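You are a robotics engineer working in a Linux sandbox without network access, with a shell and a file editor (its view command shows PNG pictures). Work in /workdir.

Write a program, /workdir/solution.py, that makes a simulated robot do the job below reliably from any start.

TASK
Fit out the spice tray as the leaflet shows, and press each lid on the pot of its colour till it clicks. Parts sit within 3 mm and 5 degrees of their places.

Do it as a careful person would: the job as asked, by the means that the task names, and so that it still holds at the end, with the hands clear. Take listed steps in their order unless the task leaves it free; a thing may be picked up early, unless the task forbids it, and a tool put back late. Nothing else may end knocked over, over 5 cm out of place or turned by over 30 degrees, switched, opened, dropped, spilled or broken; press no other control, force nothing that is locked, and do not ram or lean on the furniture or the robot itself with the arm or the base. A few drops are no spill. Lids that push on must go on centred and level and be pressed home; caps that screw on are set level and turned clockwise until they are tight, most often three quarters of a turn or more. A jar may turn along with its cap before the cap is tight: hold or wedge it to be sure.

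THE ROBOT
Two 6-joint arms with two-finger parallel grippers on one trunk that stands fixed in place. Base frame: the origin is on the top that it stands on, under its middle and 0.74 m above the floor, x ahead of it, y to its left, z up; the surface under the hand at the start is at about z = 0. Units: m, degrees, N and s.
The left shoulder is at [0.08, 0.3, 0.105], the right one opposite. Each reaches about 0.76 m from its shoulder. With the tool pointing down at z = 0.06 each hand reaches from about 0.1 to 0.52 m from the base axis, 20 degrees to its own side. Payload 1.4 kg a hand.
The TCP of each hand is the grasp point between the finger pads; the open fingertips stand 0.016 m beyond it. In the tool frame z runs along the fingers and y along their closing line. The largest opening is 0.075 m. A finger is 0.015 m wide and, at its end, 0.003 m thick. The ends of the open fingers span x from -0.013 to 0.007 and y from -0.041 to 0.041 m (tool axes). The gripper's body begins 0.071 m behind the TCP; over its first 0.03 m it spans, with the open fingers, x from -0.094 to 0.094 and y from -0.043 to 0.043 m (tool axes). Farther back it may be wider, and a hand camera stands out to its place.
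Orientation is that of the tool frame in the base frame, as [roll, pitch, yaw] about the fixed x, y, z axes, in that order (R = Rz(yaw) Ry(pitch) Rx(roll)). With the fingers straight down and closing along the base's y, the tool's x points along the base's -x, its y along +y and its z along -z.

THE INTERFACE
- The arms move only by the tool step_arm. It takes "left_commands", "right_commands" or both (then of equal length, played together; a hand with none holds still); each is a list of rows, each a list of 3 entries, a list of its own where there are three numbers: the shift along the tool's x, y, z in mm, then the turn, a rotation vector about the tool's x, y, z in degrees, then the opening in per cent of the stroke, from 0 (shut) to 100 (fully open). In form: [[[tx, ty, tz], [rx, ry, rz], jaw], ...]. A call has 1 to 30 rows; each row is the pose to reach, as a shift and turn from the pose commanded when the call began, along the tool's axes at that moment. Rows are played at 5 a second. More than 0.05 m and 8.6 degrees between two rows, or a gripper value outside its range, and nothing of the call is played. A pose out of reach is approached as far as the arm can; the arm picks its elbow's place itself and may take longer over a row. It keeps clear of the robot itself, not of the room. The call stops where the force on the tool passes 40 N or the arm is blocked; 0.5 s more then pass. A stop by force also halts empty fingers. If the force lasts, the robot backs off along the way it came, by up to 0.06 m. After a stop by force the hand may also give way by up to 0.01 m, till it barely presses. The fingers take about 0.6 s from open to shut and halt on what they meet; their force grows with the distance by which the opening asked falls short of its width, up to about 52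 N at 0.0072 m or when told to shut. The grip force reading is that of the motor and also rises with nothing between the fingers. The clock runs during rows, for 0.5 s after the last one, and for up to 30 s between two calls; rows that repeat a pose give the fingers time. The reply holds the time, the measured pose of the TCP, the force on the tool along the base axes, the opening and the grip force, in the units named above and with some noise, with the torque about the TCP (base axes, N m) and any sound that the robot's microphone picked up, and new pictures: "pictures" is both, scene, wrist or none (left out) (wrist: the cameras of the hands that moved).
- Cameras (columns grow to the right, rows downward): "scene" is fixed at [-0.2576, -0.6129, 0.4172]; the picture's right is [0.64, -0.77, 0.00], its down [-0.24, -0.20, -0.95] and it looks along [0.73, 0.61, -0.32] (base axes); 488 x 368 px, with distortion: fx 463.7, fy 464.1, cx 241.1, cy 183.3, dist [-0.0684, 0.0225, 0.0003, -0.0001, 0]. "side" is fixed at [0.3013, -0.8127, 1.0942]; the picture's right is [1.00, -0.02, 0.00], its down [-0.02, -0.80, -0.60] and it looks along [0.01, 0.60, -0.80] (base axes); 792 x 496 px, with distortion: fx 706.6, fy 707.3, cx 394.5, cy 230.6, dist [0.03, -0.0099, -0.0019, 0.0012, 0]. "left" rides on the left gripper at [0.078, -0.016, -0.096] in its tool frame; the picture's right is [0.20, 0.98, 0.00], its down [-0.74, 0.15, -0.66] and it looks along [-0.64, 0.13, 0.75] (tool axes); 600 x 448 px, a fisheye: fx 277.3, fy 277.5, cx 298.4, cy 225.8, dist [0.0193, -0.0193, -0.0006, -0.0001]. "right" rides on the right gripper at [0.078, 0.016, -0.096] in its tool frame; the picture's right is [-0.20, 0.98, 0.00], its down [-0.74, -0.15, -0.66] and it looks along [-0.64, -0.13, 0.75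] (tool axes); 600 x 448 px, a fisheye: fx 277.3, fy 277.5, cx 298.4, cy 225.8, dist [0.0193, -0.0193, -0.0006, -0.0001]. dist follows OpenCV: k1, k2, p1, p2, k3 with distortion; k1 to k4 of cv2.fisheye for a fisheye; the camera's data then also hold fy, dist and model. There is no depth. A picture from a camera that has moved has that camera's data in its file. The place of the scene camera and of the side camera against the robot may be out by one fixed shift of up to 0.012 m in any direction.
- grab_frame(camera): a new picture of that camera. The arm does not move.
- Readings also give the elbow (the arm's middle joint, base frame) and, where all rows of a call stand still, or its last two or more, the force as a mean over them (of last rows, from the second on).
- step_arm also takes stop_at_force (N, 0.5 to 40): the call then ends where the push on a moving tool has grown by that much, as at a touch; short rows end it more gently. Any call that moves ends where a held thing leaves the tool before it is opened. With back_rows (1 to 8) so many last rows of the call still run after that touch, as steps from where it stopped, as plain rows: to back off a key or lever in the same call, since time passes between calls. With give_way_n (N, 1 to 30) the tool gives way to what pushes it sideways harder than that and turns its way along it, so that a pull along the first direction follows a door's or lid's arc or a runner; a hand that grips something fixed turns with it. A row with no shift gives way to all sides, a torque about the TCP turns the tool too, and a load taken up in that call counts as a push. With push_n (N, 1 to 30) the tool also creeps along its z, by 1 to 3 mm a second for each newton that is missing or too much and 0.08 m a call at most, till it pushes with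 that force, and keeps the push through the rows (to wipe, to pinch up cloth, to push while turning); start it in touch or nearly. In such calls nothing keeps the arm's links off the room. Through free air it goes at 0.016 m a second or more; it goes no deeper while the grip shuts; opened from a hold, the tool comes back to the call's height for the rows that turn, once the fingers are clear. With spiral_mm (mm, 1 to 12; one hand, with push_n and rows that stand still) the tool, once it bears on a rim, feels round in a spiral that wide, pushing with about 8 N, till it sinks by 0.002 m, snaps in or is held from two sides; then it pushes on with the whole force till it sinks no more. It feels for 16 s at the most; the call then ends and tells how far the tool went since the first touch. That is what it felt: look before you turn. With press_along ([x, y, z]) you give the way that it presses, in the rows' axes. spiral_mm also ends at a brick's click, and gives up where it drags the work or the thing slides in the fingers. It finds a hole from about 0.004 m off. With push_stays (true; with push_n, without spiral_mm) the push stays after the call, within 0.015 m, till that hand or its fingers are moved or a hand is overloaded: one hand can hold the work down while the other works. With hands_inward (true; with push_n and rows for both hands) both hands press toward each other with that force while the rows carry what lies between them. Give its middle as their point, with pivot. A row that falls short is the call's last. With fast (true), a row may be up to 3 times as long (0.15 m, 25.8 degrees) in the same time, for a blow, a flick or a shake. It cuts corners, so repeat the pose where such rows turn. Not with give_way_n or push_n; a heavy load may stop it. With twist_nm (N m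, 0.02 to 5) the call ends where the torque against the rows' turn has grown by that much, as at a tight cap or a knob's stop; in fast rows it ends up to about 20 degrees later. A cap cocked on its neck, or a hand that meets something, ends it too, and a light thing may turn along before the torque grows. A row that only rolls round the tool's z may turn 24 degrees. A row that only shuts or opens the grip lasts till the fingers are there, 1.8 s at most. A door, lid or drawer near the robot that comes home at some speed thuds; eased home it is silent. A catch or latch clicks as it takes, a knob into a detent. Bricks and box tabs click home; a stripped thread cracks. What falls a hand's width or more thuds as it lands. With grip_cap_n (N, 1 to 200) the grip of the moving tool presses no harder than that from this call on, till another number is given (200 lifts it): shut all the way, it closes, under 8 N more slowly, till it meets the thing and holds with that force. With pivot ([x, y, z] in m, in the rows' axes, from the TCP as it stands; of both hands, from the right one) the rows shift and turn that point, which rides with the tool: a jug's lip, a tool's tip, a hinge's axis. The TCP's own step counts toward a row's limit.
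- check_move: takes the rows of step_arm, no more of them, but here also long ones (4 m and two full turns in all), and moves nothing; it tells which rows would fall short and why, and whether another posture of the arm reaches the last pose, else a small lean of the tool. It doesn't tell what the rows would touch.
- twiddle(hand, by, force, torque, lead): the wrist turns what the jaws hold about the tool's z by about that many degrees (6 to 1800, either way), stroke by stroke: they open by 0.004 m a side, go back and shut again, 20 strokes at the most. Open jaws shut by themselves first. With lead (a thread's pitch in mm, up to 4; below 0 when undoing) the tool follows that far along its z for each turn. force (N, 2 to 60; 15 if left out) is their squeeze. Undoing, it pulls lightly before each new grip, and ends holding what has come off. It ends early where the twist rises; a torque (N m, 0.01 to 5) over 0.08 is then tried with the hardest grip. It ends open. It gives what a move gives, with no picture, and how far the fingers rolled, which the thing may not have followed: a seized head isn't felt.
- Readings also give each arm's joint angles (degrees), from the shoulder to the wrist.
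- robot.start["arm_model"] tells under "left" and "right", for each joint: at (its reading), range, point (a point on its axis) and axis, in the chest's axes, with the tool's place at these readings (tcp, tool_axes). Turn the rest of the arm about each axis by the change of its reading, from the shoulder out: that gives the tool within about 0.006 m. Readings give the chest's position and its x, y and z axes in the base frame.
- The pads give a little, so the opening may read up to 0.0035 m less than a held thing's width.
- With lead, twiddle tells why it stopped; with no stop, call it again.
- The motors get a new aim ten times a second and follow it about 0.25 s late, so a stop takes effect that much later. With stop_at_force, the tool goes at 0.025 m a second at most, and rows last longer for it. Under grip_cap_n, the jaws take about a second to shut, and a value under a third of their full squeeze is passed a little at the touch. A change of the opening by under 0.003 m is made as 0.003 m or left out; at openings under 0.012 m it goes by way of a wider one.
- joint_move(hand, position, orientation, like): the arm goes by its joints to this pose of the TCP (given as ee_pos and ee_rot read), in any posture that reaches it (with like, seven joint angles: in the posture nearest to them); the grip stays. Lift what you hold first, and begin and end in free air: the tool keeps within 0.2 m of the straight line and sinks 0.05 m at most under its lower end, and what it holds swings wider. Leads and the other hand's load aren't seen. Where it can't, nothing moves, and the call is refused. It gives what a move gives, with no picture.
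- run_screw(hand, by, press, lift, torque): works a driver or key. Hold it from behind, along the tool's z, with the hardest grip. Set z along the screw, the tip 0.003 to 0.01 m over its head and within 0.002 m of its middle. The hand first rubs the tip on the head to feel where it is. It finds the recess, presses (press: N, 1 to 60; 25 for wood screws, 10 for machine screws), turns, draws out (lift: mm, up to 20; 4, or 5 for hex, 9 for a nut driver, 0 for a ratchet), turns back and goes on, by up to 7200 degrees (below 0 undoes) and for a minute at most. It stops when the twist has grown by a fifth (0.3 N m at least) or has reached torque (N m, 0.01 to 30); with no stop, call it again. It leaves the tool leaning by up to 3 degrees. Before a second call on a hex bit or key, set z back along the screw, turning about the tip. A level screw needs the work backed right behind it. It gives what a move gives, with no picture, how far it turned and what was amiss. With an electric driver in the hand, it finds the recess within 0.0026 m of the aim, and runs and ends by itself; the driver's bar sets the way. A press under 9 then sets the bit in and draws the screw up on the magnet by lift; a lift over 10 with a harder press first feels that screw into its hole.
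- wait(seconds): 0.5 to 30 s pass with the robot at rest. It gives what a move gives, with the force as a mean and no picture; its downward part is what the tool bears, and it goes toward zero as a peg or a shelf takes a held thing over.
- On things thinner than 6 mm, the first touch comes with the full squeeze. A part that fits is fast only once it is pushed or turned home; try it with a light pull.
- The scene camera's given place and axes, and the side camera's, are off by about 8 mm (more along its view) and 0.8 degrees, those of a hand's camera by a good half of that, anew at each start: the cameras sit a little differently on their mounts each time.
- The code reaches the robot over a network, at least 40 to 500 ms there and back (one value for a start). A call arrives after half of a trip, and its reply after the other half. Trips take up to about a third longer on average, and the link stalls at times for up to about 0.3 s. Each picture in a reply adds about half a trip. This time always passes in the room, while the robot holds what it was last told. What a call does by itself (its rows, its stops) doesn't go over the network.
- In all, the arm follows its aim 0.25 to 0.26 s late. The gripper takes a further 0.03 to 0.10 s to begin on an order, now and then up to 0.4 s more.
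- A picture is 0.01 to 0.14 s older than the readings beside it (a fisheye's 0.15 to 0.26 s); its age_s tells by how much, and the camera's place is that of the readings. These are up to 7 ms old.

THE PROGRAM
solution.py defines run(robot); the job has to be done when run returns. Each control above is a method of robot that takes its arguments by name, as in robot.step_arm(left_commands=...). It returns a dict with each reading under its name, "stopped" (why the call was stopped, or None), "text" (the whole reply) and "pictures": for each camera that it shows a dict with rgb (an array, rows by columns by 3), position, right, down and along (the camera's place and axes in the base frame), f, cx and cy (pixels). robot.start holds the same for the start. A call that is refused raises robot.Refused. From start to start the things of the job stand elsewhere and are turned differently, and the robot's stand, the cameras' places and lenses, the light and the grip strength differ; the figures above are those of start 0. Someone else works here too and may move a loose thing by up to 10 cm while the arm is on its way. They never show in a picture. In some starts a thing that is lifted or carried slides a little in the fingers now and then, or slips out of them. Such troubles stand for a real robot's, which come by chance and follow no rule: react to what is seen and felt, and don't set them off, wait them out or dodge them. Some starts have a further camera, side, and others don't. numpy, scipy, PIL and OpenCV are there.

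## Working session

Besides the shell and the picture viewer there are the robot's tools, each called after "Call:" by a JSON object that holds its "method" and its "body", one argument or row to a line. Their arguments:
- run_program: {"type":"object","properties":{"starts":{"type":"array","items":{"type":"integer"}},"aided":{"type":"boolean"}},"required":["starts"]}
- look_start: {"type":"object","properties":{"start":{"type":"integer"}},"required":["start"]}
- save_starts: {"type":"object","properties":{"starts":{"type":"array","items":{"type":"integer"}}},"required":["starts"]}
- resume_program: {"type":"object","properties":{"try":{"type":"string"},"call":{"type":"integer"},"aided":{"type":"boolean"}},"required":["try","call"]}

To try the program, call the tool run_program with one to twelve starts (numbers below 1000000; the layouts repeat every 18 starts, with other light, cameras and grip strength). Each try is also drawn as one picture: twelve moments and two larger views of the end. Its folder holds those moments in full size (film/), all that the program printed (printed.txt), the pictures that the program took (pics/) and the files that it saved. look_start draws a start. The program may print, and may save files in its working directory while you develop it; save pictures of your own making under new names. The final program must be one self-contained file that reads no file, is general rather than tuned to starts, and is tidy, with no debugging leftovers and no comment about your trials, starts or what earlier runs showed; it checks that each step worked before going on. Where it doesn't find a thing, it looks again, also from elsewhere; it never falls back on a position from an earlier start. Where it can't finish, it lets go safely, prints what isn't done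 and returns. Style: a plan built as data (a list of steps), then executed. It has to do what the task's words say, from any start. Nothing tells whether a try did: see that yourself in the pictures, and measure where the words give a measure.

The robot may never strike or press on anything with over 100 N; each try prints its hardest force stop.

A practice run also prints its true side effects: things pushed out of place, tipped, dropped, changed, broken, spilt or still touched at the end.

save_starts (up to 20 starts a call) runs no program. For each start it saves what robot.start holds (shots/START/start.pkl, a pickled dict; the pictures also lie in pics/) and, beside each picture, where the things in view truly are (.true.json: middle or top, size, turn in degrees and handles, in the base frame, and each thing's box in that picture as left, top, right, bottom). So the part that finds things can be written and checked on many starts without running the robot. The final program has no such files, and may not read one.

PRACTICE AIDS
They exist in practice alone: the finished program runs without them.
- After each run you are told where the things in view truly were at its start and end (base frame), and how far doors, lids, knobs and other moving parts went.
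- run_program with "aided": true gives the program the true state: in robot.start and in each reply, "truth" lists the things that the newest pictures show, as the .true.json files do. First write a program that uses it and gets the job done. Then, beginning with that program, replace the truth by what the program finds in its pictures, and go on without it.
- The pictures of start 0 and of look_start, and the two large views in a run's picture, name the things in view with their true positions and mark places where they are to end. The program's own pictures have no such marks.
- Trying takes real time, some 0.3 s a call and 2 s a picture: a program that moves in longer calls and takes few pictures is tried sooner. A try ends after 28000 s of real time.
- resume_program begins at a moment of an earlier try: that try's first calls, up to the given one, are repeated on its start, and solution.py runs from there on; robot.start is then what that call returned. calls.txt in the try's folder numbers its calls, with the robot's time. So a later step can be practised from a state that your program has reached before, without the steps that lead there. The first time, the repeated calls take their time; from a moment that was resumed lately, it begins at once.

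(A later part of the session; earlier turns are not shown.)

```bash
cd /workdir && cat src/a_geometry.py src/b_shapes.py src/c_vision.py
```

```text
"""Fit out the spice tray: dividers, pots and lids, in the order of the leaflet.

The hands' cameras find every part by fitting solid models to the pictures.  Each
camera is calibrated against its own fingertips and each arm against the tray, and
the last centimetres of every move are steered by what the camera shows.
Lengths are in metres and angles in radians unless a name or a comment says otherwise.
"""
from dataclasses import dataclass, replace

import cv2
import numpy as np
from scipy.optimize import least_squares
from scipy.spatial.transform import Rotation

MM = 1e-3
DEG = np.pi / 180
X, Y, Z = np.eye(3)


class Setback(Exception):
    """A step did not work out; it may be tried again."""


# ---------------------------------------------------------------- poses
# A pose is a 4 x 4 matrix.  All helpers also take stacks of them.

def norm(v):
    return np.linalg.norm(v, axis=-1)


def unit(v):
    return v / (norm(v)[..., None] + 1e-12)


def dot(a, b):
    return (a * b).sum(-1)


def shift(offset):
    offset = np.asarray(offset, float)
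    pose = np.zeros(offset.shape[:-1] + (4, 4)) + np.eye(4)
    pose[..., :3, 3] = offset
    return pose


def turn(axis, angle, centre=(0, 0, 0)):
    """The turn by an angle about the line through a centre."""
    vector = np.asarray(axis) * np.asarray(angle, float)[..., None]
    pose = np.zeros(vector.shape[:-1] + (4, 4)) + np.eye(4)
    matrices = Rotation.from_rotvec(vector.reshape(-1, 3)).as_matrix()
    pose[..., :3, :3] = matrices.reshape(vector.shape + (3,))
    return shift(centre) @ pose @ shift(-np.asarray(centre))


def inverse(pose):
    return np.linalg.inv(pose)


def origin(pose):
    return pose[..., :3, 3]


def rotate(pose, vector):
    return (pose[..., :3, :3] @ np.asarray(vector, float)[..., None])[..., 0]


def carry(pose, points):
    """Points (n x 3) of a pose's frame, in the outer frame."""
    return points @ np.swapaxes(pose[..., :3, :3], -1, -2) + origin(pose)[..., None, :]


def frame(axes, position):
    pose = shift(position)
    pose[:3, :3] = Rotation.from_matrix(axes).as_matrix()
    return pose


def from_step(step):
    """The pose for a shift and a rotation vector, six numbers in all."""
    return shift(step[:3]) @ turn(step[3:], 1.0)


def to_step(pose):
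    return np.r_[origin(pose), Rotation.from_matrix(pose[:3, :3]).as_rotvec()]


def blend(start, end, share):
    """The pose a share of the straight way from start to end."""
    return start @ from_step(share * to_step(inverse(start) @ end))


def angle_about(axis, a, b):
    return np.arctan2(dot(axis, np.cross(a, b)), dot(a, b) - dot(a, axis) * dot(b, axis))


def tilt_of(pose):
    return np.arccos(np.clip(pose[..., 2, 2], -1, 1))


def heading(vector):
    return np.arctan2(vector[..., 1], vector[..., 0])


def grid(*axes):
    """All combinations of the given values, as one flat array for each argument."""
    return [a.ravel() for a in np.meshgrid(*axes, indexing="ij")]


FINGERS_DOWN = turn(Y, np.pi)


# ---------------------------------------------------------------- kinematics

class Chain:
    """Closed-form kinematics of an arm: a swivel, three parallel hinges and a wrist."""

    def __init__(self, start, side):
        model = start["arm_model"][side]
        chest = frame(np.array(start["chest axes"]).T, start["chest position"])
        used = [i for i, (low, high) in enumerate(model["range"]) if high > low]
        self.rest = np.radians(model["at"])[used]
        self.range = np.radians(model["range"])[used]
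        self.points = carry(chest, np.array(model["point"])[used])
        self.axes = unit(rotate(chest, np.array(model["axis"])[used]))
        self.tool = chest @ frame(np.array(model["tool_axes"]).T, model["tcp"])
        self.base = self.points[0] * [1, 1, 0]
        self.wrist = self.points[4] + self.axes[4] * dot(self.points[5] - self.points[4],
                                                         self.axes[4])
        straight = self.rest[2] - angle_about(self.axes[1], *np.diff(self.points[1:4], axis=0))
        self.range[2, 0] = max(self.range[2, 0], straight + 10 * DEG)

    def link(self, joints, count):
        """How the part of the arm behind so many joints has moved from its rest."""
        pose = np.eye(4)
        for i in range(count):
            pose = pose @ turn(self.axes[i], joints[..., i] - self.rest[i], self.points[i])
        return pose

    def forward(self, joints):
        return self.link(joints, 6) @ self.tool

    def solve(self, pose):
        """The joint angles for a pose; beyond reach, the elbow's are out of range."""
        swivel, hinge, _, _, bend, roll = self.axes
        shoulder, elbow, cuff = self.points[1:4]
        motion = pose @ inverse(self.tool)
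        wrist = rotate(motion, self.wrist) + origin(motion)
        first = angle_about(swivel, self.wrist - self.base, wrist - self.base)
        motion = turn(swivel, -first, self.base) @ motion
        wrist = rotate(motion, self.wrist) + origin(motion)
        pointing = rotate(motion, roll)
        fifth = (np.arcsin(np.clip(dot(pointing, hinge), -1, 1)) - np.arcsin(dot(roll, hinge))
                 ) * np.sign(dot(np.cross(bend, roll), hinge))
        pitch = angle_about(hinge, roll, pointing)
        sixth = angle_about(roll, rotate(inverse(motion), hinge), rotate(turn(bend, -fifth), hinge))
        span = wrist - rotate(turn(hinge, pitch), self.wrist - cuff) - shoulder
        upper, fore = elbow - shoulder, cuff - elbow
        cosine = (norm(span) ** 2 - norm(upper) ** 2 - norm(fore) ** 2) / (
            2 * norm(upper) * norm(fore))
        third = np.arccos(np.clip(cosine, -1, 1)) - angle_about(hinge, upper, fore)
        second = angle_about(hinge, upper + rotate(turn(hinge, third), fore), span)
        fourth = pitch - second - third
        return self.rest + np.stack([first, second, third, fourth, fifth, sixth], -1)

    def margin(self, joints):
        """How far the nearest joint is from its end."""
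        return np.minimum(joints - self.range[:, 0], self.range[:, 1] - joints).min(-1)


# ---------------------------------------------------------------- solids
# Solids are given in mm.  Each tells where rays hit it, where its edges and faces lie
# and how far points are from it.

def spaced(low, high, step):
    """The middles of equal pieces of a range, each about a step long."""
    count = max(1, round((high - low) / step))
    return low + (np.arange(count) + 0.5) * (high - low) / count


class Block:
    def __init__(self, material, *ranges):
        self.material = material
        self.low, self.high = np.sort(ranges).T * MM

    def hit(self, eye, rays):
        """The depth at which each ray enters, and through which kind of face."""
        ends = np.array([self.low - eye, self.high - eye])[:, None] / (rays + 1e-12)
        near, far = ends.min(0), ends.max(0)
        depth = near.max(-1)
        return np.where((depth > 0) & (depth < far.min(-1)), depth, FAR), near.argmax(-1)

    def edges(self, eye, step):
        """Points on the edges, with the edges' directions."""
        for axis in range(3):
            values = list(zip(self.low, self.high))
            values[axis] = spaced(*values[axis], step)
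            points = np.stack(grid(*values), -1)
            yield points, np.eye(3)[axis] + 0 * points

    def faces(self, step):
        """Points on the faces, with normals as long as the areas that they stand for."""
        size = self.high - self.low
        for axis in range(3):
            for level, sign in ((self.low[axis], -1), (self.high[axis], 1)):
                values = [spaced(low, high, step) for low, high in zip(self.low, self.high)]
                values[axis] = [level]
                points = np.stack(grid(*values), -1)
                area = size.prod() / size[axis] / len(points)
                yield points, sign * area * np.eye(3)[axis] + 0 * points

    def distance(self, points):
        beyond = np.maximum(self.low - points, points - self.high)
        return norm(np.maximum(beyond, 0)) + np.minimum(beyond.max(-1), 0)


class Tube:
    """An upright cylinder, maybe hollow.  A blunt upper edge shows only as an outline."""

    def __init__(self, material, radii, heights, blunt=False):
        self.material, self.blunt = material, blunt
        self.inner, self.outer = np.array(radii) * MM
        self.bottom, self.top = np.array(heights) * MM

    def hit(self, eye, rays):
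        def crossings(radius):
            square = dot(rays[:, :2], rays[:, :2]) + 1e-12
            middle = -rays[:, :2] @ eye[:2] / square
            gap = middle ** 2 - (eye[:2] @ eye[:2] - radius ** 2) / square
            half = np.sqrt(abs(gap)) * np.sign(gap)
            return middle - half, middle + half

        caps = (np.array([[self.bottom], [self.top]]) - eye[2]) / (rays[:, 2] + 1e-12)
        wall_in, wall_out = crossings(self.outer)
        bore_in, bore_out = crossings(self.inner)
        depth = np.maximum(caps.min(0), wall_in)
        in_bore = (bore_in < depth) & (depth < bore_out)
        face = np.where(in_bore, 1, np.where(wall_in < depth, 2, 0))
        depth = np.where(in_bore, bore_out, depth)
        return np.where((depth > 0) & (depth < np.minimum(caps.max(0), wall_out)), depth, FAR), face

    @staticmethod
    def circle(radius, step):
        angles = spaced(0, 2 * np.pi, min(step / radius, 0.8))
        return np.stack([np.cos(angles), np.sin(angles), 0 * angles], -1)

    def edges(self, eye, step):
        for radius in filter(None, (self.inner, self.outer)):
            spokes = self.circle(radius, step)
            shown = spokes[spokes @ eye < radius] if self.blunt else spokes
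            yield radius * spokes + self.bottom * Z, np.cross(Z, spokes)
            yield radius * shown + self.top * Z, np.cross(Z, shown)
        if norm(eye[:2]) > self.outer:
            aside = np.arccos(self.outer / norm(eye[:2]))
            angles, heights = grid(heading(eye) + np.array([-aside, aside]),
                                   spaced(self.bottom, self.top, step))
            points = np.stack([self.outer * np.cos(angles), self.outer * np.sin(angles), heights], -1)
            yield points, Z + 0 * points

    def faces(self, step):
        spokes = self.circle(self.outer, step)
        heights = spaced(self.bottom, self.top, step)
        area = 2 * np.pi * self.outer * (self.top - self.bottom) / len(spokes) / len(heights)
        for height in heights:
            yield self.outer * spokes + height * Z, area * spokes
        radii = spaced(self.inner, self.outer, step)
        for radius in radii:
            spokes = self.circle(radius, step)
            area = 2 * np.pi * radius * (self.outer - self.inner) / len(spokes) / len(radii)
            for height, sign in ((self.bottom, -1), (self.top, 1)):
                yield radius * spokes + height * Z, sign * area * Z + 0 * spokes

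    def distance(self, points):
        beyond = np.stack([norm(points[..., :2]) - self.outer,
                           np.maximum(self.bottom - points[..., 2], points[..., 2] - self.top)], -1)
        return norm(np.maximum(beyond, 0)) + np.minimum(beyond.max(-1), 0)


class Thing:
    """A rigid thing.  Its frame lies in the middle of its underside, with z up.

    The solids show it as it is; the hull is a plainer form without hollows.
    """

    def __init__(self, kind, colour, solids, hull, step):
        self.kind, self.colour, self.solids, self.hull = kind, colour, solids, hull
        self.round = isinstance(hull[0], Tube)
        self.name = f"{colour} {kind}" if colour in COLOURS else kind
        self.step = step * MM
        self.pose, self.merit, self.placed = None, 0.0, False
        self.skin = []
        for solid in hull:
            points, normals = map(np.concatenate, zip(*solid.faces(2.5 * self.step)))
            bare = self.distance(points + 0.2 * MM * unit(normals)) > 0
            self.skin.append((solid.material, points[bare], normals[bare]))
        self.corners = np.concatenate([points for solid in hull
                                       for points, _ in solid.edges(Z, 2.5 * self.step)])
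        self.middle = (self.corners.min(0) + self.corners.max(0)) / 2
        self.radius = norm(self.corners - self.middle).max()

    @property
    def centre(self):
        return origin(self.pose @ shift(self.middle))

    def distance(self, points):
        return np.min([solid.distance(points) for solid in self.hull], 0)

    def lowest(self, poses):
        return carry(poses, self.corners)[..., 2].min(-1)

    def rested(self, poses, level):
        """The poses, raised or lowered till the thing rests on a level."""
        return shift(Z * (level - self.lowest(poses))[..., None]) @ poses

    def cast(self, eye, rays):
        """For rays in the thing's frame: the depth, the material and the kind of face met."""
        depths, faces = map(np.array, zip(*(solid.hit(eye, rays) for solid in self.solids)))
        first, each = depths.argmin(0), np.arange(len(rays))
        materials = np.array([MATERIALS.index(solid.material) for solid in self.solids])
        met = depths[first, each] < FAR
        return depths[first, each], np.where(met, materials[first], 0), faces[first, each] * met


# ---------------------------------------------------------------- the parts

FAR = 9.0
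COLOURS = ("green", "yellow", "red", "black", "orange", "blue")
MATERIALS = ("unknown", "wood", "hollow", "tray", "paper", "board", "hand") + COLOURS
BOARD_TOP = 18 * MM
TRAY_FLOOR = 8 * MM
TRAY_TOP = 36 * MM
CELL_PITCH = 56 * MM
POT_HEIGHT = 42 * MM
PLUG_DEPTH = 6 * MM


def make_tray():
    solids = [Block("tray", (-86, 86), (-58, 58), (1, 8.3))]
    for s in (-1, 1):
        solids += [Block("tray", (-91, 91), (s * 58, s * 63), (1, 36)),
                   Block("tray", (s * 86, s * 91), (-58, 58), (1, 36))]
        solids += [Block("tray", span, (s * 54, s * 58), (8, 36))
                   for span in ((-86, -30.3), (-25.7, 25.7), (30.3, 86))]
        solids += [Block("tray", (s * 82, s * 86), span, (8, 36))
                   for span in ((-54, -2.3), (2.3, 54))]
    return Thing("tray", "tray", solids, [Block("tray", (-91, 91), (-63, 63), (0, 36))], 5)


def make_divider(kind):
    if kind == "long divider":
        half, whole, notched = 85.5, (0, 14), (14, 28)
        spans = ((-half, -30.3), (-25.7, 25.7), (30.3, half))
    else:
        half, whole, notched = 57.5, (14, 28), (0, 14)
        spans = ((-half, -2.3), (2.3, half))
    solids = [Block("wood", (-half, half), (-2, 2), whole)]
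    solids += [Block("wood", span, (-2, 2), notched) for span in spans]
    return Thing(kind, "wood", solids, [Block("wood", (-half, half), (-2, 2), (0, 28))], 2.5)


def make_pot(colour):
    rim = Tube("wood", (17.65, 21.8), (35, 42))
    solids = [rim, Tube(colour, (17.8, 21.8), (0.8, 35)), Tube(colour, (0, 17.8), (0.8, 2)),
              Tube("hollow", (17.64, 17.8), (2, 41.99)), Tube("hollow", (0, 17.8), (2, 4))]
    hull = [rim, Tube(colour, (0, 21.8), (0, 35)), Tube("hollow", (0, 17.65), (35, 42))]
    return Thing("pot", colour, solids, hull, 2.5)


def make_lid(colour):
    solids = [Tube("wood", (0, 17.3), (0, 6)), Tube(colour, (0, 22.1), (6, 9.6), blunt=True),
              Tube(colour, (0, 7.2), (9.6, 22.4), blunt=True)]
    return Thing("lid", colour, solids, solids, 2)


def make_board(depth):
    slab = [Block("board", (-depth / 2, depth / 2), (-121, 121), (0, 18))]
    return Thing("board", "board", slab, slab, 8)


def make_leaflet():
    sheet = [Block("paper", (-210, 210), (-3, 3), (0, 300))]
    return Thing("leaflet", "paper", sheet, sheet, 12)


def make_post(position, height):
    """The foot of an arm or of the trunk, with a column up to a height in mm."""
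    column = [Tube("hand", (0, 55), (0, 100)), Tube("hand", (0, 30), (100, height))]
    post = Thing("post", "hand", column, column, 10)
    post.pose = shift(position)
    return post


# ---------------------------------------------------------------- pictures

class View:
    """A picture of a hand's camera, with the state of the arm when it was taken."""

    def __init__(self, arm, picture):
        self.arm, self.joints, self.width = arm, arm.joints, arm.width
        self.focal = np.array([picture["f"], picture["fy"]])
        self.centre = np.array([picture["cx"], picture["cy"]])
        self.lens = np.r_[picture["dist"][::-1], 1]
        self.image = cv2.GaussianBlur(picture["rgb"].astype(np.float32), (0, 0), 0.6)
        self.image *= arm.balance
        self.likeness = classify(self.image)
        self.masks = {held: self.open_to(held) for held in (False, True)}

    @property
    def tool(self):
        return self.arm.chain.forward(self.joints + self.arm.offsets)

    @property
    def pose(self):
        return self.tool @ self.arm.mount

    def project(self, points):
        """The pixels of points that are given in the camera's frame."""
        aside = np.hypot(points[..., 0], points[..., 1]) + 1e-12
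        angle = np.arctan2(aside, points[..., 2])
        bent = angle * np.polyval(self.lens, np.minimum(angle, 1.3) ** 2)
        return points[..., :2] * (bent / aside)[..., None] * self.focal + self.centre

    def rays(self, pixels):
        """The directions of pixels in the camera's frame."""
        offset = (pixels - self.centre) / self.focal
        angle = bent = norm(offset)[..., None]
        for _ in range(5):
            angle = bent / np.polyval(self.lens, np.minimum(angle, 1.3) ** 2)
        return np.concatenate([unit(offset) * np.sin(angle), np.cos(angle)], -1)

    def cover(self, mask, points, grow=0):
        """Clear the patch of a mask that points in the camera's frame span."""
        outline = cv2.convexHull(self.project(points).round().astype(np.int32))
        cv2.fillConvexPoly(mask, outline, 0)
        cv2.polylines(mask, [outline], True, 0, 1 + 2 * grow)

    def open_to(self, held=False):
        """1 where the hand does not hide the room (or a thing that it holds), else 0."""
        mask = np.zeros(self.image.shape[:2], np.float32)
        cv2.circle(mask, tuple(self.centre.round().astype(int)), IMAGE_RADIUS, 1, -1)
        mask[[0, -1]] = mask[:, [0, -1]] = 0
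        for part in hand_screens(self.arm.side, self.width, held):
            self.cover(mask, carry(inverse(self.arm.mount), part), 2)
        return mask


IMAGE_RADIUS = 282


def sample(image, pixels):
    """An image's values at pixels; 0 outside it."""
    flat = pixels.reshape(-1, pixels.shape[-2], 2).astype(np.float32)
    values = cv2.remap(image, flat[..., 0], flat[..., 1], cv2.INTER_LINEAR)
    return values.reshape(pixels.shape[:-1] + image.shape[2:])


# How each material looks.  Glow grows with saturation and brightness; matt is the
# brightness without highlights.
LOOKS = {
    "wood": dict(hue=(29, 48), saturation=(0.28, 0.58), brightness=(0.27, 9)),
    "hollow": dict(hue=(28.5, 42), saturation=(0.44, 9), brightness=(-1, 0.38)),
    "tray": dict(hue=(16, 28.5), saturation=(0.42, 9), glow=(-1, 0.96)),
    "paper": dict(saturation=(-1, 0.17), brightness=(0.5, 9)),
    "board": dict(saturation=(-1, 0.12), brightness=(0.17, 0.47)),
    "green": dict(hue=(105, 150), saturation=(0.31, 9)),
    "yellow": dict(hue=(39, 58), saturation=(0.52, 9), glow=(0.85, 9)),
    "red": dict(hue=(-15, 12), saturation=(0.3, 9)),
    "black": dict(saturation=(-1, 0.2), matt=(-1, 0.235)),
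    "orange": dict(hue=(12, 30), saturation=(0.4, 9), glow=(0.92, 9)),
    "blue": dict(hue=(200, 240), saturation=(0.3, 9))}
SOFTNESS = dict(hue=5, saturation=0.1, brightness=0.12, glow=0.12, matt=0.12)


def classify(image):
    """For each material, how much each pixel looks like it, from 0 to 1."""
    hue, saturation, value = cv2.split(cv2.cvtColor(image / 255, cv2.COLOR_RGB2HSV))
    traits = dict(hue=(hue + 60) % 360 - 60, saturation=saturation, brightness=value,
                  glow=saturation + 0.6 * value,
                  matt=cv2.morphologyEx(value, cv2.MORPH_OPEN, np.ones((5, 5))))
    return {material: np.prod([
        np.clip(0.5 + np.minimum(traits[name] - low, high - traits[name]) / SOFTNESS[name], 0, 1)
        for name, (low, high) in look.items()], 0) for material, look in LOOKS.items()}


# ---------------------------------------------------------------- fitting models to pictures

def pixel_normals(view, local, points, tangents):
    """The pixels of edge points, and the directions across the edges there."""
    pixels = view.project(carry(local, points))
    ahead = unit(view.project(carry(local, points + 0.1 * MM * tangents)) - pixels)
    return pixels, ahead[:, ::-1] * [1, -1]


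def hidden(view, rays, depths, others):
    """Which points (rays in the camera's frame, and depths) lie behind other things."""
    behind = np.zeros(len(rays), bool)
    for other in others:
        camera = inverse(other.pose) @ view.pose
        towards, turned = other.middle - origin(camera), rotate(camera, rays)
        near = norm(np.cross(turned, towards)) < other.radius
        if near.any():
            behind[near] |= other.cast(origin(camera), turned[near])[0] < depths[near] - MM
    return behind


def visible_edges(view, thing, pose, others):
    """Points on the edges that a view shows clearly, their directions and the two materials."""
    local = inverse(view.pose) @ pose
    eye = origin(inverse(local))
    points, tangents = map(np.concatenate, zip(*(
        edge for solid in thing.solids for edge in solid.edges(eye, thing.step))))
    pixels, across = pixel_normals(view, local, points, tangents)
    probes = view.rays(pixels + np.array([-1.5, -0.04, 0.04, 1.5])[:, None, None] * across)
    depth, material, face = (values.reshape(4, -1) for values in
                             thing.cast(eye, probes.reshape(-1, 3) @ local[:3, :3]))
    surface, distance = 3 * material + face, norm(points - eye)
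    keep = ((abs(depth[1:3].min(0) - distance) < 2 * MM)
            & ((surface[1] != surface[2]) | (abs(depth[1] - depth[2]) > 3 * MM))
            & (surface[0] == surface[1]) & (surface[2] == surface[3])
            & (sample(view.masks[thing is view.arm.load], pixels) > 0.9))
    if thing.colour == "wood":
        keep &= material[1] != material[2]      # a divider's edges are rounded: only its outline is sharp
    keep[keep] = ~hidden(view, probes[1, keep], distance[keep], others)
    return points[keep], tangents[keep], material[1:3, keep]


def seek_edges(view, pixels, across, sides, span):
    """How far from each pixel its edge lies, and how clear it is.

    Over a wide span the edge is where the expected materials meet, over a narrow one
    where the colour changes most.
    """
    offsets = np.arange(-span - 2, span + 2.1, 0.5)
    lines = pixels[:, None] + offsets[:, None] * across[:, None]
    if span > 3:
        profile = sum(sample(view.likeness[MATERIALS[m]], lines)
                      * (1.0 * (sides[1] == m) - (sides[0] == m))[:, None]
                      for m in set(sides.ravel()) - {0}) + 0 * lines[..., 0]
        strength = sum(np.roll(profile, -k, 1) - np.roll(profile, k, 1) for k in (2, 4)) / 1.5
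    else:
        sideways = (across[:, ::-1] * [1, -1])[:, None]
        profile = sum(sample(view.image, lines + k * sideways) for k in (-1, 0, 1)) / 3
        strength = (norm(np.roll(profile, -1, 1) - np.roll(profile, 1, 1))
                    / (norm(profile) + 100) - 0.012) / 0.04
    best = 4 + (strength * np.exp(-0.5 * (offsets / span) ** 2))[:, 4:-4].argmax(1)
    before, peak, after = (strength[np.arange(len(best)), best + k] for k in (-1, 0, 1))
    refined = np.clip((after - before) / np.maximum(2 * peak - before - after, 1e-6), -2, 2)
    return offsets[best] + refined / 4, np.clip(peak, 0, 1)


def fit_edges(views, edges_of, pose, anchor, spread, spans):
    """Move a pose till its edges lie on those in the views.

    The spread tells how far the pose may be out along and about the anchor's axes.
    Returns the pose and the share of its edges that the views bear out.
    """
    step, stiffness = np.zeros(6), np.diag(np.array(spread) ** -2.0)
    for span in spans:
        poses = np.array([anchor @ from_step(step + nudge) @ inverse(anchor) @ pose
                          for nudge in 1e-4 * np.eye(7, 6, -1)])
        found = []
        for view in views:
            local = inverse(view.pose) @ poses
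            points, tangents, sides = edges_of(view, poses[0])
            if len(points):
                pixels, across = pixel_normals(view, local[0], points, tangents)
                slopes = dot(view.project(carry(local[1:], points)) - pixels, across).T / 1e-4
                found.append((slopes, *seek_edges(view, pixels, across, sides, span)))
        if sum(len(part[0]) for part in found) < 20:
            return pose, 0.0
        slopes, gaps, clarity = map(np.concatenate, zip(*found))
        change = np.zeros(6)
        for width in span * np.array([1, 0.6, 0.4, 0.3, 0.2, 0.2, 0.2, 0.2]):
            weights = clarity / (1 + ((gaps - slopes @ change) / width) ** 2) / (span / 2) ** 2
            change = np.linalg.solve(slopes.T * weights @ slopes + stiffness,
                                     slopes.T * weights @ gaps - stiffness @ step)
        step += change
    support = np.mean(clarity * (abs(gaps - slopes @ change) < 0.4 * span))
    return anchor @ from_step(step) @ inverse(anchor) @ pose, support


def fit(views, thing, pose, spread, others=(), spans=(10, 6, 4, 3, 2, 2), axes=np.eye(4)):
    """Fit a thing to views; the spread is in mm and degrees, along and about the given axes."""
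    anchor = frame(axes[:3, :3], origin(pose @ shift(thing.middle)))
    return fit_edges(views, lambda view, now: visible_edges(view, thing, now, others), pose,
                     anchor, np.array(spread) * np.repeat([MM, DEG], 3), spans)
```

```bash
cd /workdir && cat src/d_search.py src/e_arm.py src/f_calibration.py
```

```text
# ---------------------------------------------------------------- searching for things

# The ways in which each kind of thing may rest: its tilt in degrees, and the height under it.
RESTS = {
    "tray": [(0, 0)],
    "long divider": [(0, BOARD_TOP), (0, BOARD_TOP), (90, 0), (90, BOARD_TOP)],
    "pot": [(0, 0), (0, BOARD_TOP), (30, 0), (30, 0), (90, 0), (90, 0), (90, BOARD_TOP), (180, 0)],
    "lid": [(0, 0), (0, BOARD_TOP), (25, 0), (45, 0), (60, 0), (60, 0), (135, 0), (135, BOARD_TOP)]}
RESTS["short divider"] = RESTS["long divider"]
MAP_STEP = 4 * MM
MAP_POINTS = np.stack(np.meshgrid(np.arange(0.08, 0.66, MAP_STEP), np.arange(-0.58, 0.58, MAP_STEP),
                                  [0.0], indexing="ij"), -1)[:, :, 0]


def unexplained(view, others):
    """1 where a view shows neither the hand nor one of the other things, else 0."""
    mask = view.masks[False].copy()
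    for other in others:
        points = carry(inverse(view.pose) @ other.pose, other.corners)
        points = points[unit(points)[:, 2] > 0.3]
        if len(points) and other.kind != "board":
            view.cover(mask, points)
    return mask


def chart(views, masks, material, height, unseen=0.0):
    """A map of the table: how far the views show a material at a height over each spot."""
    total = seen = 0
    for view, mask in zip(views, masks):
        points = carry(inverse(view.pose), MAP_POINTS + height * Z)
        weight = sample(mask, view.project(points)) / norm(points) ** 2
        total += weight * sample(view.likeness[material], view.project(points))
        seen += weight
    return (total + 3 * unseen) / (seen + 3)


def likely_spots(views, masks, thing):
    """The spots of the table where the views show patches of a thing's colours and size."""
    spots, size, height = [], thing.radius / MAP_STEP, 30 * MM
    for material, count in [(thing.colour, 5)] + [("wood", 3)] * (thing.kind == "pot"):
        share = chart(views, masks, material, height)
        contrast = cv2.GaussianBlur(share, (0, 0), size / 3) - cv2.GaussianBlur(share, (0, 0), size)
        for _ in range(count):
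            for spot in spots + [view.arm.chain.base + 40 * MM * X for view in views]:
                contrast[norm((MAP_POINTS - spot)[..., :2]) < (45 if spot[2] else 55) * MM] = 0
            if contrast.max() > 0.01:
                spots.append(MAP_POINTS[np.unravel_index(contrast.argmax(), share.shape)] + height * Z)
    return spots


def coverage(views, masks, thing, poses, spot):
    """For each material and pose: how much of it is in view, and how much of that looks right."""
    seen, right = np.zeros((2, len(MATERIALS), len(poses)))
    for view, mask in zip(views, masks):
        local = (inverse(view.pose) @ poses).astype(np.float32)
        for material, points, normals in thing.skin:
            points = carry(local, points.astype(np.float32))
            facing = -dot(normals.astype(np.float32) @ np.swapaxes(local[:, :3, :3], 1, 2), points)
            pixels = view.project(points)
            area = (np.maximum(facing, 0) / norm(points) ** 3 * sample(mask, pixels)
                    * norm(spot - origin(view.pose)))
            seen[MATERIALS.index(material)] += area.sum(1)
            right[MATERIALS.index(material)] += dot(area, sample(view.likeness[material], pixels))
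    return seen, right


def best_rests(views, masks, thing, spot):
    """The poses near a spot that agree best with the views, by a narrowing random search."""
    def poses_of(states):
        x, y, yaw, tilt, level = states.T
        poses = shift(np.c_[x, y, 0 * x]) @ turn(Z, yaw) @ turn(X, tilt) @ shift(-thing.middle)
        return thing.rested(poses, level)

    random = np.random.default_rng(0)
    rests = np.array(RESTS[thing.kind]) * [DEG, 1]
    count, reach = 100, 0.3 * thing.radius
    spread = np.array([reach, reach, 0.5, 12 * DEG, 2 * MM]) * np.ones((len(rests), 1, 5))
    spread[abs(np.sin(2 * rests[:, 0])) < 0.01, :, 3] = 0
    states = np.concatenate([random.normal(spot[:2], reach, (len(rests), count, 2)),
                             random.uniform(-np.pi, np.pi, (len(rests), count, 1)),
                             rests[:, None].repeat(count, 1)], -1)
    for narrowing in (0.6, 0.4, 0.25, 0.15, 0.1, 0.06, 0.04, 0):
        seen, right = coverage(views, masks, thing, poses_of(states.reshape(-1, 5)), spot)
        scores = (right - 0.4 * seen).sum(0).reshape(states.shape[:2])
        scores /= 0.6 * seen.sum(0).max() + 1e-9
        leading = np.argsort(-scores.max(1))[:max(3, round(narrowing * 12))]
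        leading = leading[scores.max(1)[leading] >= scores.max() - narrowing / 2 - 0.08]
        best = np.argsort(-scores[leading], 1)[:, :5, None]
        states, spread = np.take_along_axis(states[leading], best, 1), spread[leading]
        states = np.concatenate([states, random.normal(states.repeat(14, 1), narrowing * spread)], 1)
    return poses_of(states[:, 0])[scores[leading].max(1) > 0.05]


def merit_of(views, masks, thing, pose, others):
    """How well a pose bears up, from 0 to about 1: by its edges, colours and surroundings."""
    centre = origin(pose @ shift(thing.middle))
    seen, right = (sums[:, 0] for sums in coverage(views, masks, thing, pose[None], centre))
    paint, least = MATERIALS.index(thing.colour), 0.1 * thing.radius ** 2
    colours = right.sum() / (seen.sum() + 5 * least) * right[paint] / (seen[paint] + 5 * least)
    supports, weights, spills = [], [], []
    for view, mask in zip(views, masks):
        middle = origin(inverse(view.pose) @ shift(centre))
        ring = unit(np.cross(middle, Tube.circle(1, 0.2))) * thing.radius
        weights.append(sample(mask, view.project(middle + 0.6 * ring)).mean() / norm(middle) + 1e-9)
        spills.append(sample(view.likeness[thing.colour] * mask, view.project(middle + 1.3 * ring)).mean())
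        supports.append(fit([view], thing, pose, (2, 2, 2, 1, 1, 1), others, (3, 2))[1])
    return np.sqrt(colours) * np.average(np.array(supports) * (1 - np.array(spills)) ** 2, 0, weights)


def search(views, thing, others, near=None):
    """Find a thing in views, anywhere or near a given spot: its likeliest pose and its merit."""
    masks = [unexplained(view, others) for view in views]
    results = [(None, 0.0)]
    for spot in likely_spots(views, masks, thing) if near is None else [near]:
        ring = spot + thing.radius / 2 * Tube.circle(1, 1)
        worth = np.array([sample(mask, view.project(carry(inverse(view.pose), ring))).mean()
                          / norm(spot - origin(view.pose)) for view, mask in zip(views, masks)])
        chosen = [i for i in np.argsort(-worth) if worth[i] > max(1, 0.4 * worth.max())
                  and views[i].arm is views[worth.argmax()].arm][:3]
        close, clear = [views[i] for i in chosen], [masks[i] for i in chosen]
        for pose in best_rests(close, clear, thing, spot) if chosen else ():
            tilting = 6 if abs(np.sin(2 * tilt_of(pose))) > 0.1 else 1
            pose, _ = fit(close, thing, pose, (3, 3, 2, tilting, tilting, 3), others, (4, 3, 3))
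            results.append((pose, merit_of(close, clear, thing, pose, others)))
        if max(merit for _, merit in results) > SURE:
            break
    search.all = sorted(results, key=lambda result: -result[1])
    return max(results, key=lambda result: result[1])


SURE = 0.55


def find_leaflet(views):
    """The leaflet on its stand, found by its lower border against the table."""
    leaflet = make_leaflet()
    foot, side = np.linspace(-200, 200, 21), np.linspace(10, 90, 5)
    x, y, yaw = grid(np.arange(0.42, 0.68, 0.005), np.arange(-0.25, 0.25, 0.01), [-4, 0, 4])
    poses = shift(np.c_[x, y, 0 * x]) @ turn(Z, (90 + yaw) * DEG) @ turn(X, 30 * DEG)
    score = 0
    for inward in (1, -1):
        border = np.r_[np.c_[foot, 0 * foot, 0 * foot + 7 * inward],
                       np.c_[0 * side + 210 - 9 * inward, 0 * side, side],
                       np.c_[0 * side - 210 + 9 * inward, 0 * side, side]] * MM
        for view in views:
            pixels = view.project(carry(inverse(view.pose) @ poses, border))
            score += inward * sample((view.likeness["paper"] - 0.5) * view.masks[False], pixels).sum(1)
    leaflet.pose = poses[score.argmax()]
    return leaflet


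def find_board(views, depth, others):
    """The board of the given depth (mm) on the side of the arm that took the views."""
    board = make_board(depth)
    masks = [unexplained(view, others) for view in views]
    evidence = chart(views, masks, "board", BOARD_TOP, 0.6) - 0.6
    span = np.arange(-50, 51) * MAP_STEP
    patch = np.stack(grid(span, span, [BOARD_TOP / 2]), -1)
    options = []
    for yaw in np.arange(-21, 22, 3) * DEG:
        gaps = board.distance(carry(turn(Z, -yaw), patch)).reshape(len(span), -1)
        score = cv2.filter2D(evidence, -1, 2.0 * (gaps < 0) - (gaps < 16 * MM), borderType=cv2.BORDER_REPLICATE)
        score[MAP_POINTS[..., 1] * views[0].arm.outward < 0] = -np.inf
        spot = MAP_POINTS[np.unravel_index(score.argmax(), score.shape)]
        options.append((score.max(), shift(spot) @ turn(Z, yaw)))
    pose = max(options, key=lambda option: option[0])[1]
    board.pose, _ = fit(views, board, pose, (4, 4, 1, 0.3, 0.3, 2), others, (8, 5, 4))
    return board


# ---------------------------------------------------------------- the hand

STROKE = 75 * MM
GREY_PATCH = np.s_[425:445, 270:330]

# The outline of each finger of the left hand as its camera sees it, in mm: from the outer
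# root over the tip to the inner root, with y counted outward from the pad.
FINGER_OUTLINES = np.array([
    [(7.35, 24.07, -60.41), (7.6, 23.94, -55.18), (7.66, 7.04, -14.6), (5.21, 2.93, 16.05),
     (4.83, 0.05, 16.0), (-10.44, -0.22, 10.68), (-55.9, 2.58, -42.1)],
    [(4.32, 24.41, -66.62), (8.08, 20.67, -50.45), (8.15, 5.38, -14.4), (5.17, 2.95, 16.02),
     (4.71, 0.08, 15.94), (-7.07, -0.3, 14.74), (-48.18, 1.82, -32.06)]]) * MM


def at_fingers(points, width):
    """Points of one finger, or of each, put on both fingers of an opened hand."""
    return (points + Y * width / 2) * np.array([[[1, -1, 1]], [[1, 1, 1]]])


def along(corners, count=6):
    """Points on the lines from each corner to the next."""
    return np.concatenate(np.linspace(corners[:-1], corners[1:], count))


def hand_screens(side, width, held):
    """Groups of points in the tool's frame that span what the hand hides from its camera."""
    front = np.array([(7, 0, -60), (8, 25, -60), (8, 24, -54), (8, 7, -15), (7, 0, -15)]) * MM
    tip = np.array([(8, 0, -15), (8, 7, -15), (5, 3, 16), (5, 0, 16), (8, 0, -15)]) * MM
    flare = np.array([(5, 0, 16), (-7, 0, 16), (-56, 0, -40), (-90, 0, -50), (-90, 38, -50),
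                      (7, 0, -60), (7, 0, -15)]) * MM
    body = np.array([(8, -56, -58), (8, 56, -58), (8, 56, -130), (8, -56, -130), (8, -56, -58),
                     (-95, -62, -55), (-95, 62, -55)]) * MM
    parts = (front, tip) if held else (front, tip, flare)
    return [along(body)] + [points for part in parts for points in at_fingers(along(part), width)]


def hand_points(side, width):
    """Points on the outside of the hand, in the tool's frame."""
    ridges = [[(5, 0, 16), (7, 0, -15), (7, 0, -58)], [(5, 3, 16), (8, 7, -15), (8, 24, -55)],
              [(5, 0, 16), (-6, 0, 16), (-20, 0, -2), (-40, 0, -21), (-90, 0, -45)],
              [(5, 3, 16), (-6, 3, 16), (-20, 8, -2), (-40, 18, -21), (-90, 40, -45)]]
    fingers = np.concatenate([along(np.array(ridge) * MM, 4) for ridge in ridges])
    body = np.stack(grid((-95, -44, 8), np.linspace(-62, 62, 5), (-60,)), -1)
    camera = np.array([(x, y + (16 if side == "right" else -16), z) for y in (-16, 0, 16)
                       for x, z in ((66, -100), (87, -88), (103, -110))])
    wrist = np.concatenate([36 * Tube.circle(1, 1) + (-44, 0, z) for z in (-120, -190)])
    return np.concatenate([*at_fingers(np.unique(fingers, axis=0), width),
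                           body * MM, camera * MM, wrist * MM])


# ---------------------------------------------------------------- the arms

class Arm:
    """One arm.  Its poses are true ones: readings corrected by the offsets of its joints."""

    def __init__(self, robot, side):
        self.robot, self.side, self.reply = robot, side, robot.start
        self.chain = Chain(robot.start, side)
        self.outward = np.sign(self.chain.base[1])
        self.offsets = np.zeros(6)
        self.opening = STROKE
        self.aim = self.read_pose
        self.load, self.grip, self.span = None, None, 0.0     # a held part, its pose and its width
        picture = robot.start["pictures"][side]
        axes = np.array([picture[name] for name in ("right", "down", "along")]).T
        self.mount = inverse(self.read_pose) @ frame(axes, picture["position"])
        grey = picture["rgb"][GREY_PATCH].mean((0, 1))
        self.balance = 80 / np.median(picture["rgb"][:200, 100:500].max(2)) * grey.mean() / grey

    def read(self, name):
        return np.array(self.reply[f"{self.side}_{name}"])

    @property
    def read_pose(self):
        axes = Rotation.from_euler("xyz", self.read("ee_rot"), degrees=True).as_matrix()
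        return frame(axes, self.read("ee_pos"))

    @property
    def joints(self):
        return self.chain.solve(self.read_pose)

    @property
    def pose(self):
        return self.chain.forward(self.joints + self.offsets)

    @property
    def target(self):
        """The pose to which the tool is drawn."""
        return self.chain.forward(self.chain.solve(self.aim) + self.offsets)

    @property
    def width(self):
        return float(self.read("gripper_width"))

    def holds(self):
        """Whether the fingers stand as far apart as the held part is wide."""
        return self.width > 1.5 * MM and -4 * MM < self.width - self.span < 2.5 * MM

    def margin(self, poses):
        """How far the joints are from their ends at these poses; below 0 out of reach."""
        return self.chain.margin(self.chain.solve(poses) - self.offsets)

    def stance(self, bearing, radius, height, lean, roll=0):
        """A pose round the arm's base, pointing down and outward; angles in degrees."""
        return (shift(self.chain.base) @ turn(Z, self.outward * bearing * DEG)
                @ shift([radius, 0, height]) @ turn(Y, -lean * DEG)
                @ turn(Z, self.outward * roll * DEG) @ FINGERS_DOWN)

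    def gazes(self, spot, leans, roll, distance):
        """For each lean, the pose from which the camera looks at a spot over the fingers."""
        bearing = heading(spot - self.chain.base) * self.outward / DEG
        poses = np.array([self.stance(bearing, 0, 0, lean, roll) for lean in leans])
        sight = origin(poses @ self.mount @ shift(distance * unit(np.array([0, -0.33, 1]))))
        return shift(spot - sight) @ poses

    def loaded(self, pose, force, point):
        """The pose to draw the tool to, so that it stays at a pose and pushes at a point."""
        joints = self.chain.solve(pose)
        nudges = self.chain.forward(joints + 1e-4 * np.eye(6)) @ inverse(pose)
        levers = (carry(nudges, point[None])[:, 0] - point) / 1e-4
        limits = self.chain.range.T + self.offsets + [[DEG], [-DEG]]
        return self.chain.forward(np.clip(joints + levers @ force / STIFFNESS, *limits))

    def play(self, poses, opening=None, gain=1.0, **options):
        """Make one call that leads the tool through the poses.

        The gain is the share of the present miss that is made up for.  It is 0 while the hand
        bears on something: the soft arm then presses as a spring that is drawn to the poses.
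        """
        if opening is not None:
            self.opening = opening
        aims = self.chain.forward(self.chain.solve(np.array(poses)) - self.offsets)
        jaw = float(np.clip(100 * self.opening / STROKE, 0, 100))
        steps = [to_step(pose) for pose in inverse(blend(self.aim, self.read_pose, gain)) @ aims]
        options[f"{self.side}_commands"] = [
            [(step[:3] / MM).tolist(), (step[3:] / DEG).tolist(), jaw] for step in steps]
        self.reply = self.robot.step_arm(**options)
        self.aim = self.read_pose if self.reply["stopped"] else aims[-1]

    def follow(self, route, opening=None, look=False, gain=1.0, pace=1.0):
        """Follow a close-set row of poses; with look, return the view from the last."""
        steps = np.array([to_step(step) for step in inverse(route[:-1]) @ route[1:]])
        rows = np.r_[0, np.cumsum(np.maximum(norm(steps[:, :3]) / ROW_SHIFT,
                                             norm(steps[:, 3:]) / ROW_TURN))] / pace
        marks = np.linspace(0, rows[-1], int(rows[-1]) + 2)[1:]
        poses = [blend(route[int(i)], route[min(int(i) + 1, len(steps))], i % 1)
                 for i in np.interp(marks, rows, np.arange(len(route)))]
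        while len(poses) > 28:
            self.play(poses[:26], opening, gain)
            self.expect_free_way()
            poses, gain = poses[26:], 0
        options = {"pictures": "wrist"} if look else {}
        self.play(poses + poses[-1:] * (2 if look else 1), opening, gain, **options)
        self.expect_free_way()
        return View(self, self.reply["pictures"][self.side]) if look else None

    def expect_free_way(self):
        if self.reply["stopped"]:
            raise Setback(f"the {self.side} arm was stopped: {self.reply['stopped']}")

    def go(self, *poses, opening=None, look=False, gain=1.0, pace=1.0):
        """Move straight from pose to pose."""
        route = np.array([blend(self.target, self.pose, gain), *poses])
        return self.follow(route, opening, look, gain, pace)

    def error_to(self, pose):
        """The largest distance by which points round the fingertips miss a pose."""
        points = 40 * MM * np.r_[np.eye(3), -np.eye(3)]
        return norm(carry(pose, points) - carry(self.pose, points)).max()

    def look(self):
        return self.go(self.target, look=True, gain=0)

    def settle(self, pose, tolerance, point, gain=1.0):
        """Move to a pose, and nudge on against friction till a point of the tool is near its place."""
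        self.go(pose, gain=gain, pace=0.3)
        for _ in range(7):
            if norm(origin((self.pose - pose) @ shift(point)) * [1, 1, 0.5]) > tolerance:
                self.play([pose], gain=0.6)
                self.expect_free_way()

    def squeeze(self, opening):
        self.play([self.target] * 2, opening, gain=0)

    def outline(self, poses, width):
        """Points on the hand and on the motor of the wrist, for each pose of the tool."""
        rim = rotate(turn(self.chain.axes[4], np.arange(6) * np.pi / 3), 34 * MM * self.chain.axes[1])
        motor = self.chain.wrist + 105 * MM * self.chain.axes[4] + rim
        return np.concatenate([carry(poses, hand_points(self.side, width)),
                               carry(self.chain.link(self.chain.solve(poses), 4), motor)], -2)


ROW_SHIFT = 35 * MM
ROW_TURN = 7.5 * DEG
STIFFNESS = np.array([75, 75, 75, 10, 10, 10])      # of the joints, in N m a radian


# ---------------------------------------------------------------- calibration

def calibrate_camera(arm, picture):
    """Find where the camera truly sits on the hand, from the open fingers in its picture."""
    view = View(arm, picture)
    outlines = FINGER_OUTLINES if arm.outward > 0 else FINGER_OUTLINES[::-1]
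    points, tangents = [], []
    for sign, corners in zip((1, -1), at_fingers(outlines, view.width)):
        for a, b, count in zip(corners, corners[1:], (6, 18, 12, 2, 5, 22)):
            points += list(np.linspace(a, b, count + 2)[1:-1])
            tangents += [sign * unit(b - a)] * count
    points, tangents = np.array(points), np.array(tangents)

    grey = np.median(view.image[GREY_PATCH])
    bright = view.image.mean(2)
    dull = np.exp(-(np.ptp(view.image, axis=2) / (3 + 0.1 * bright)) ** 2)
    dark = (dull * np.clip(3 - bright / grey, 0, 1)).astype(np.float32)
    _, across = pixel_normals(view, inverse(arm.mount), points, tangents)
    shifts = np.stack(grid(*[np.arange(-17.5, 17.6, 1.25) * MM] * 3), -1)
    pixels = view.project(carry(inverse(arm.mount) @ shift(shifts), points))
    scores = (sample(dark, pixels - 2.5 * across) - sample(dark, pixels + 2.5 * across)).mean(1)
    tool, support = fit_edges([view], lambda *_: (points, tangents, None),
                              view.tool @ shift(shifts[scores.argmax()]), view.pose,
                              [5 * MM] * 3 + [0.4 * DEG] * 3, (3, 3, 2, 2, 1.5, 1.5))
    if support > 0.4:
        arm.mount = inverse(tool) @ view.pose
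    return support > 0.4


def calibrate_joints(arms, sightings):
    """Find the joints' offsets from sightings of the level tray; return the tray's pose.

    A sighting is a view and the tray's pose in the frame of its camera.
    """
    def tray_pose(values):
        return shift([*values[:2], 0]) @ turn(Z, values[2])

    def misfit(values):
        for arm, offsets in zip(arms, values[3:].reshape(-1, 6)):
            arm.offsets = offsets
        errors = np.array([to_step(inverse(tray_pose(values)) @ view.pose @ seen)
                           for view, seen in sightings]) / np.repeat([0.8 * MM, 0.3 * DEG], 3)
        return np.r_[errors.ravel() / (1 + errors.ravel() ** 2 / 9) ** 0.25, values[3:] / (1.5 * DEG)]

    first = sightings[0][0].pose @ sightings[0][1]
    guess = np.r_[origin(first)[:2], heading(first[:3, 0]), np.zeros(6 * len(arms))]
    values = least_squares(misfit, guess).x
    misfit(values)
    return tray_pose(values)
```

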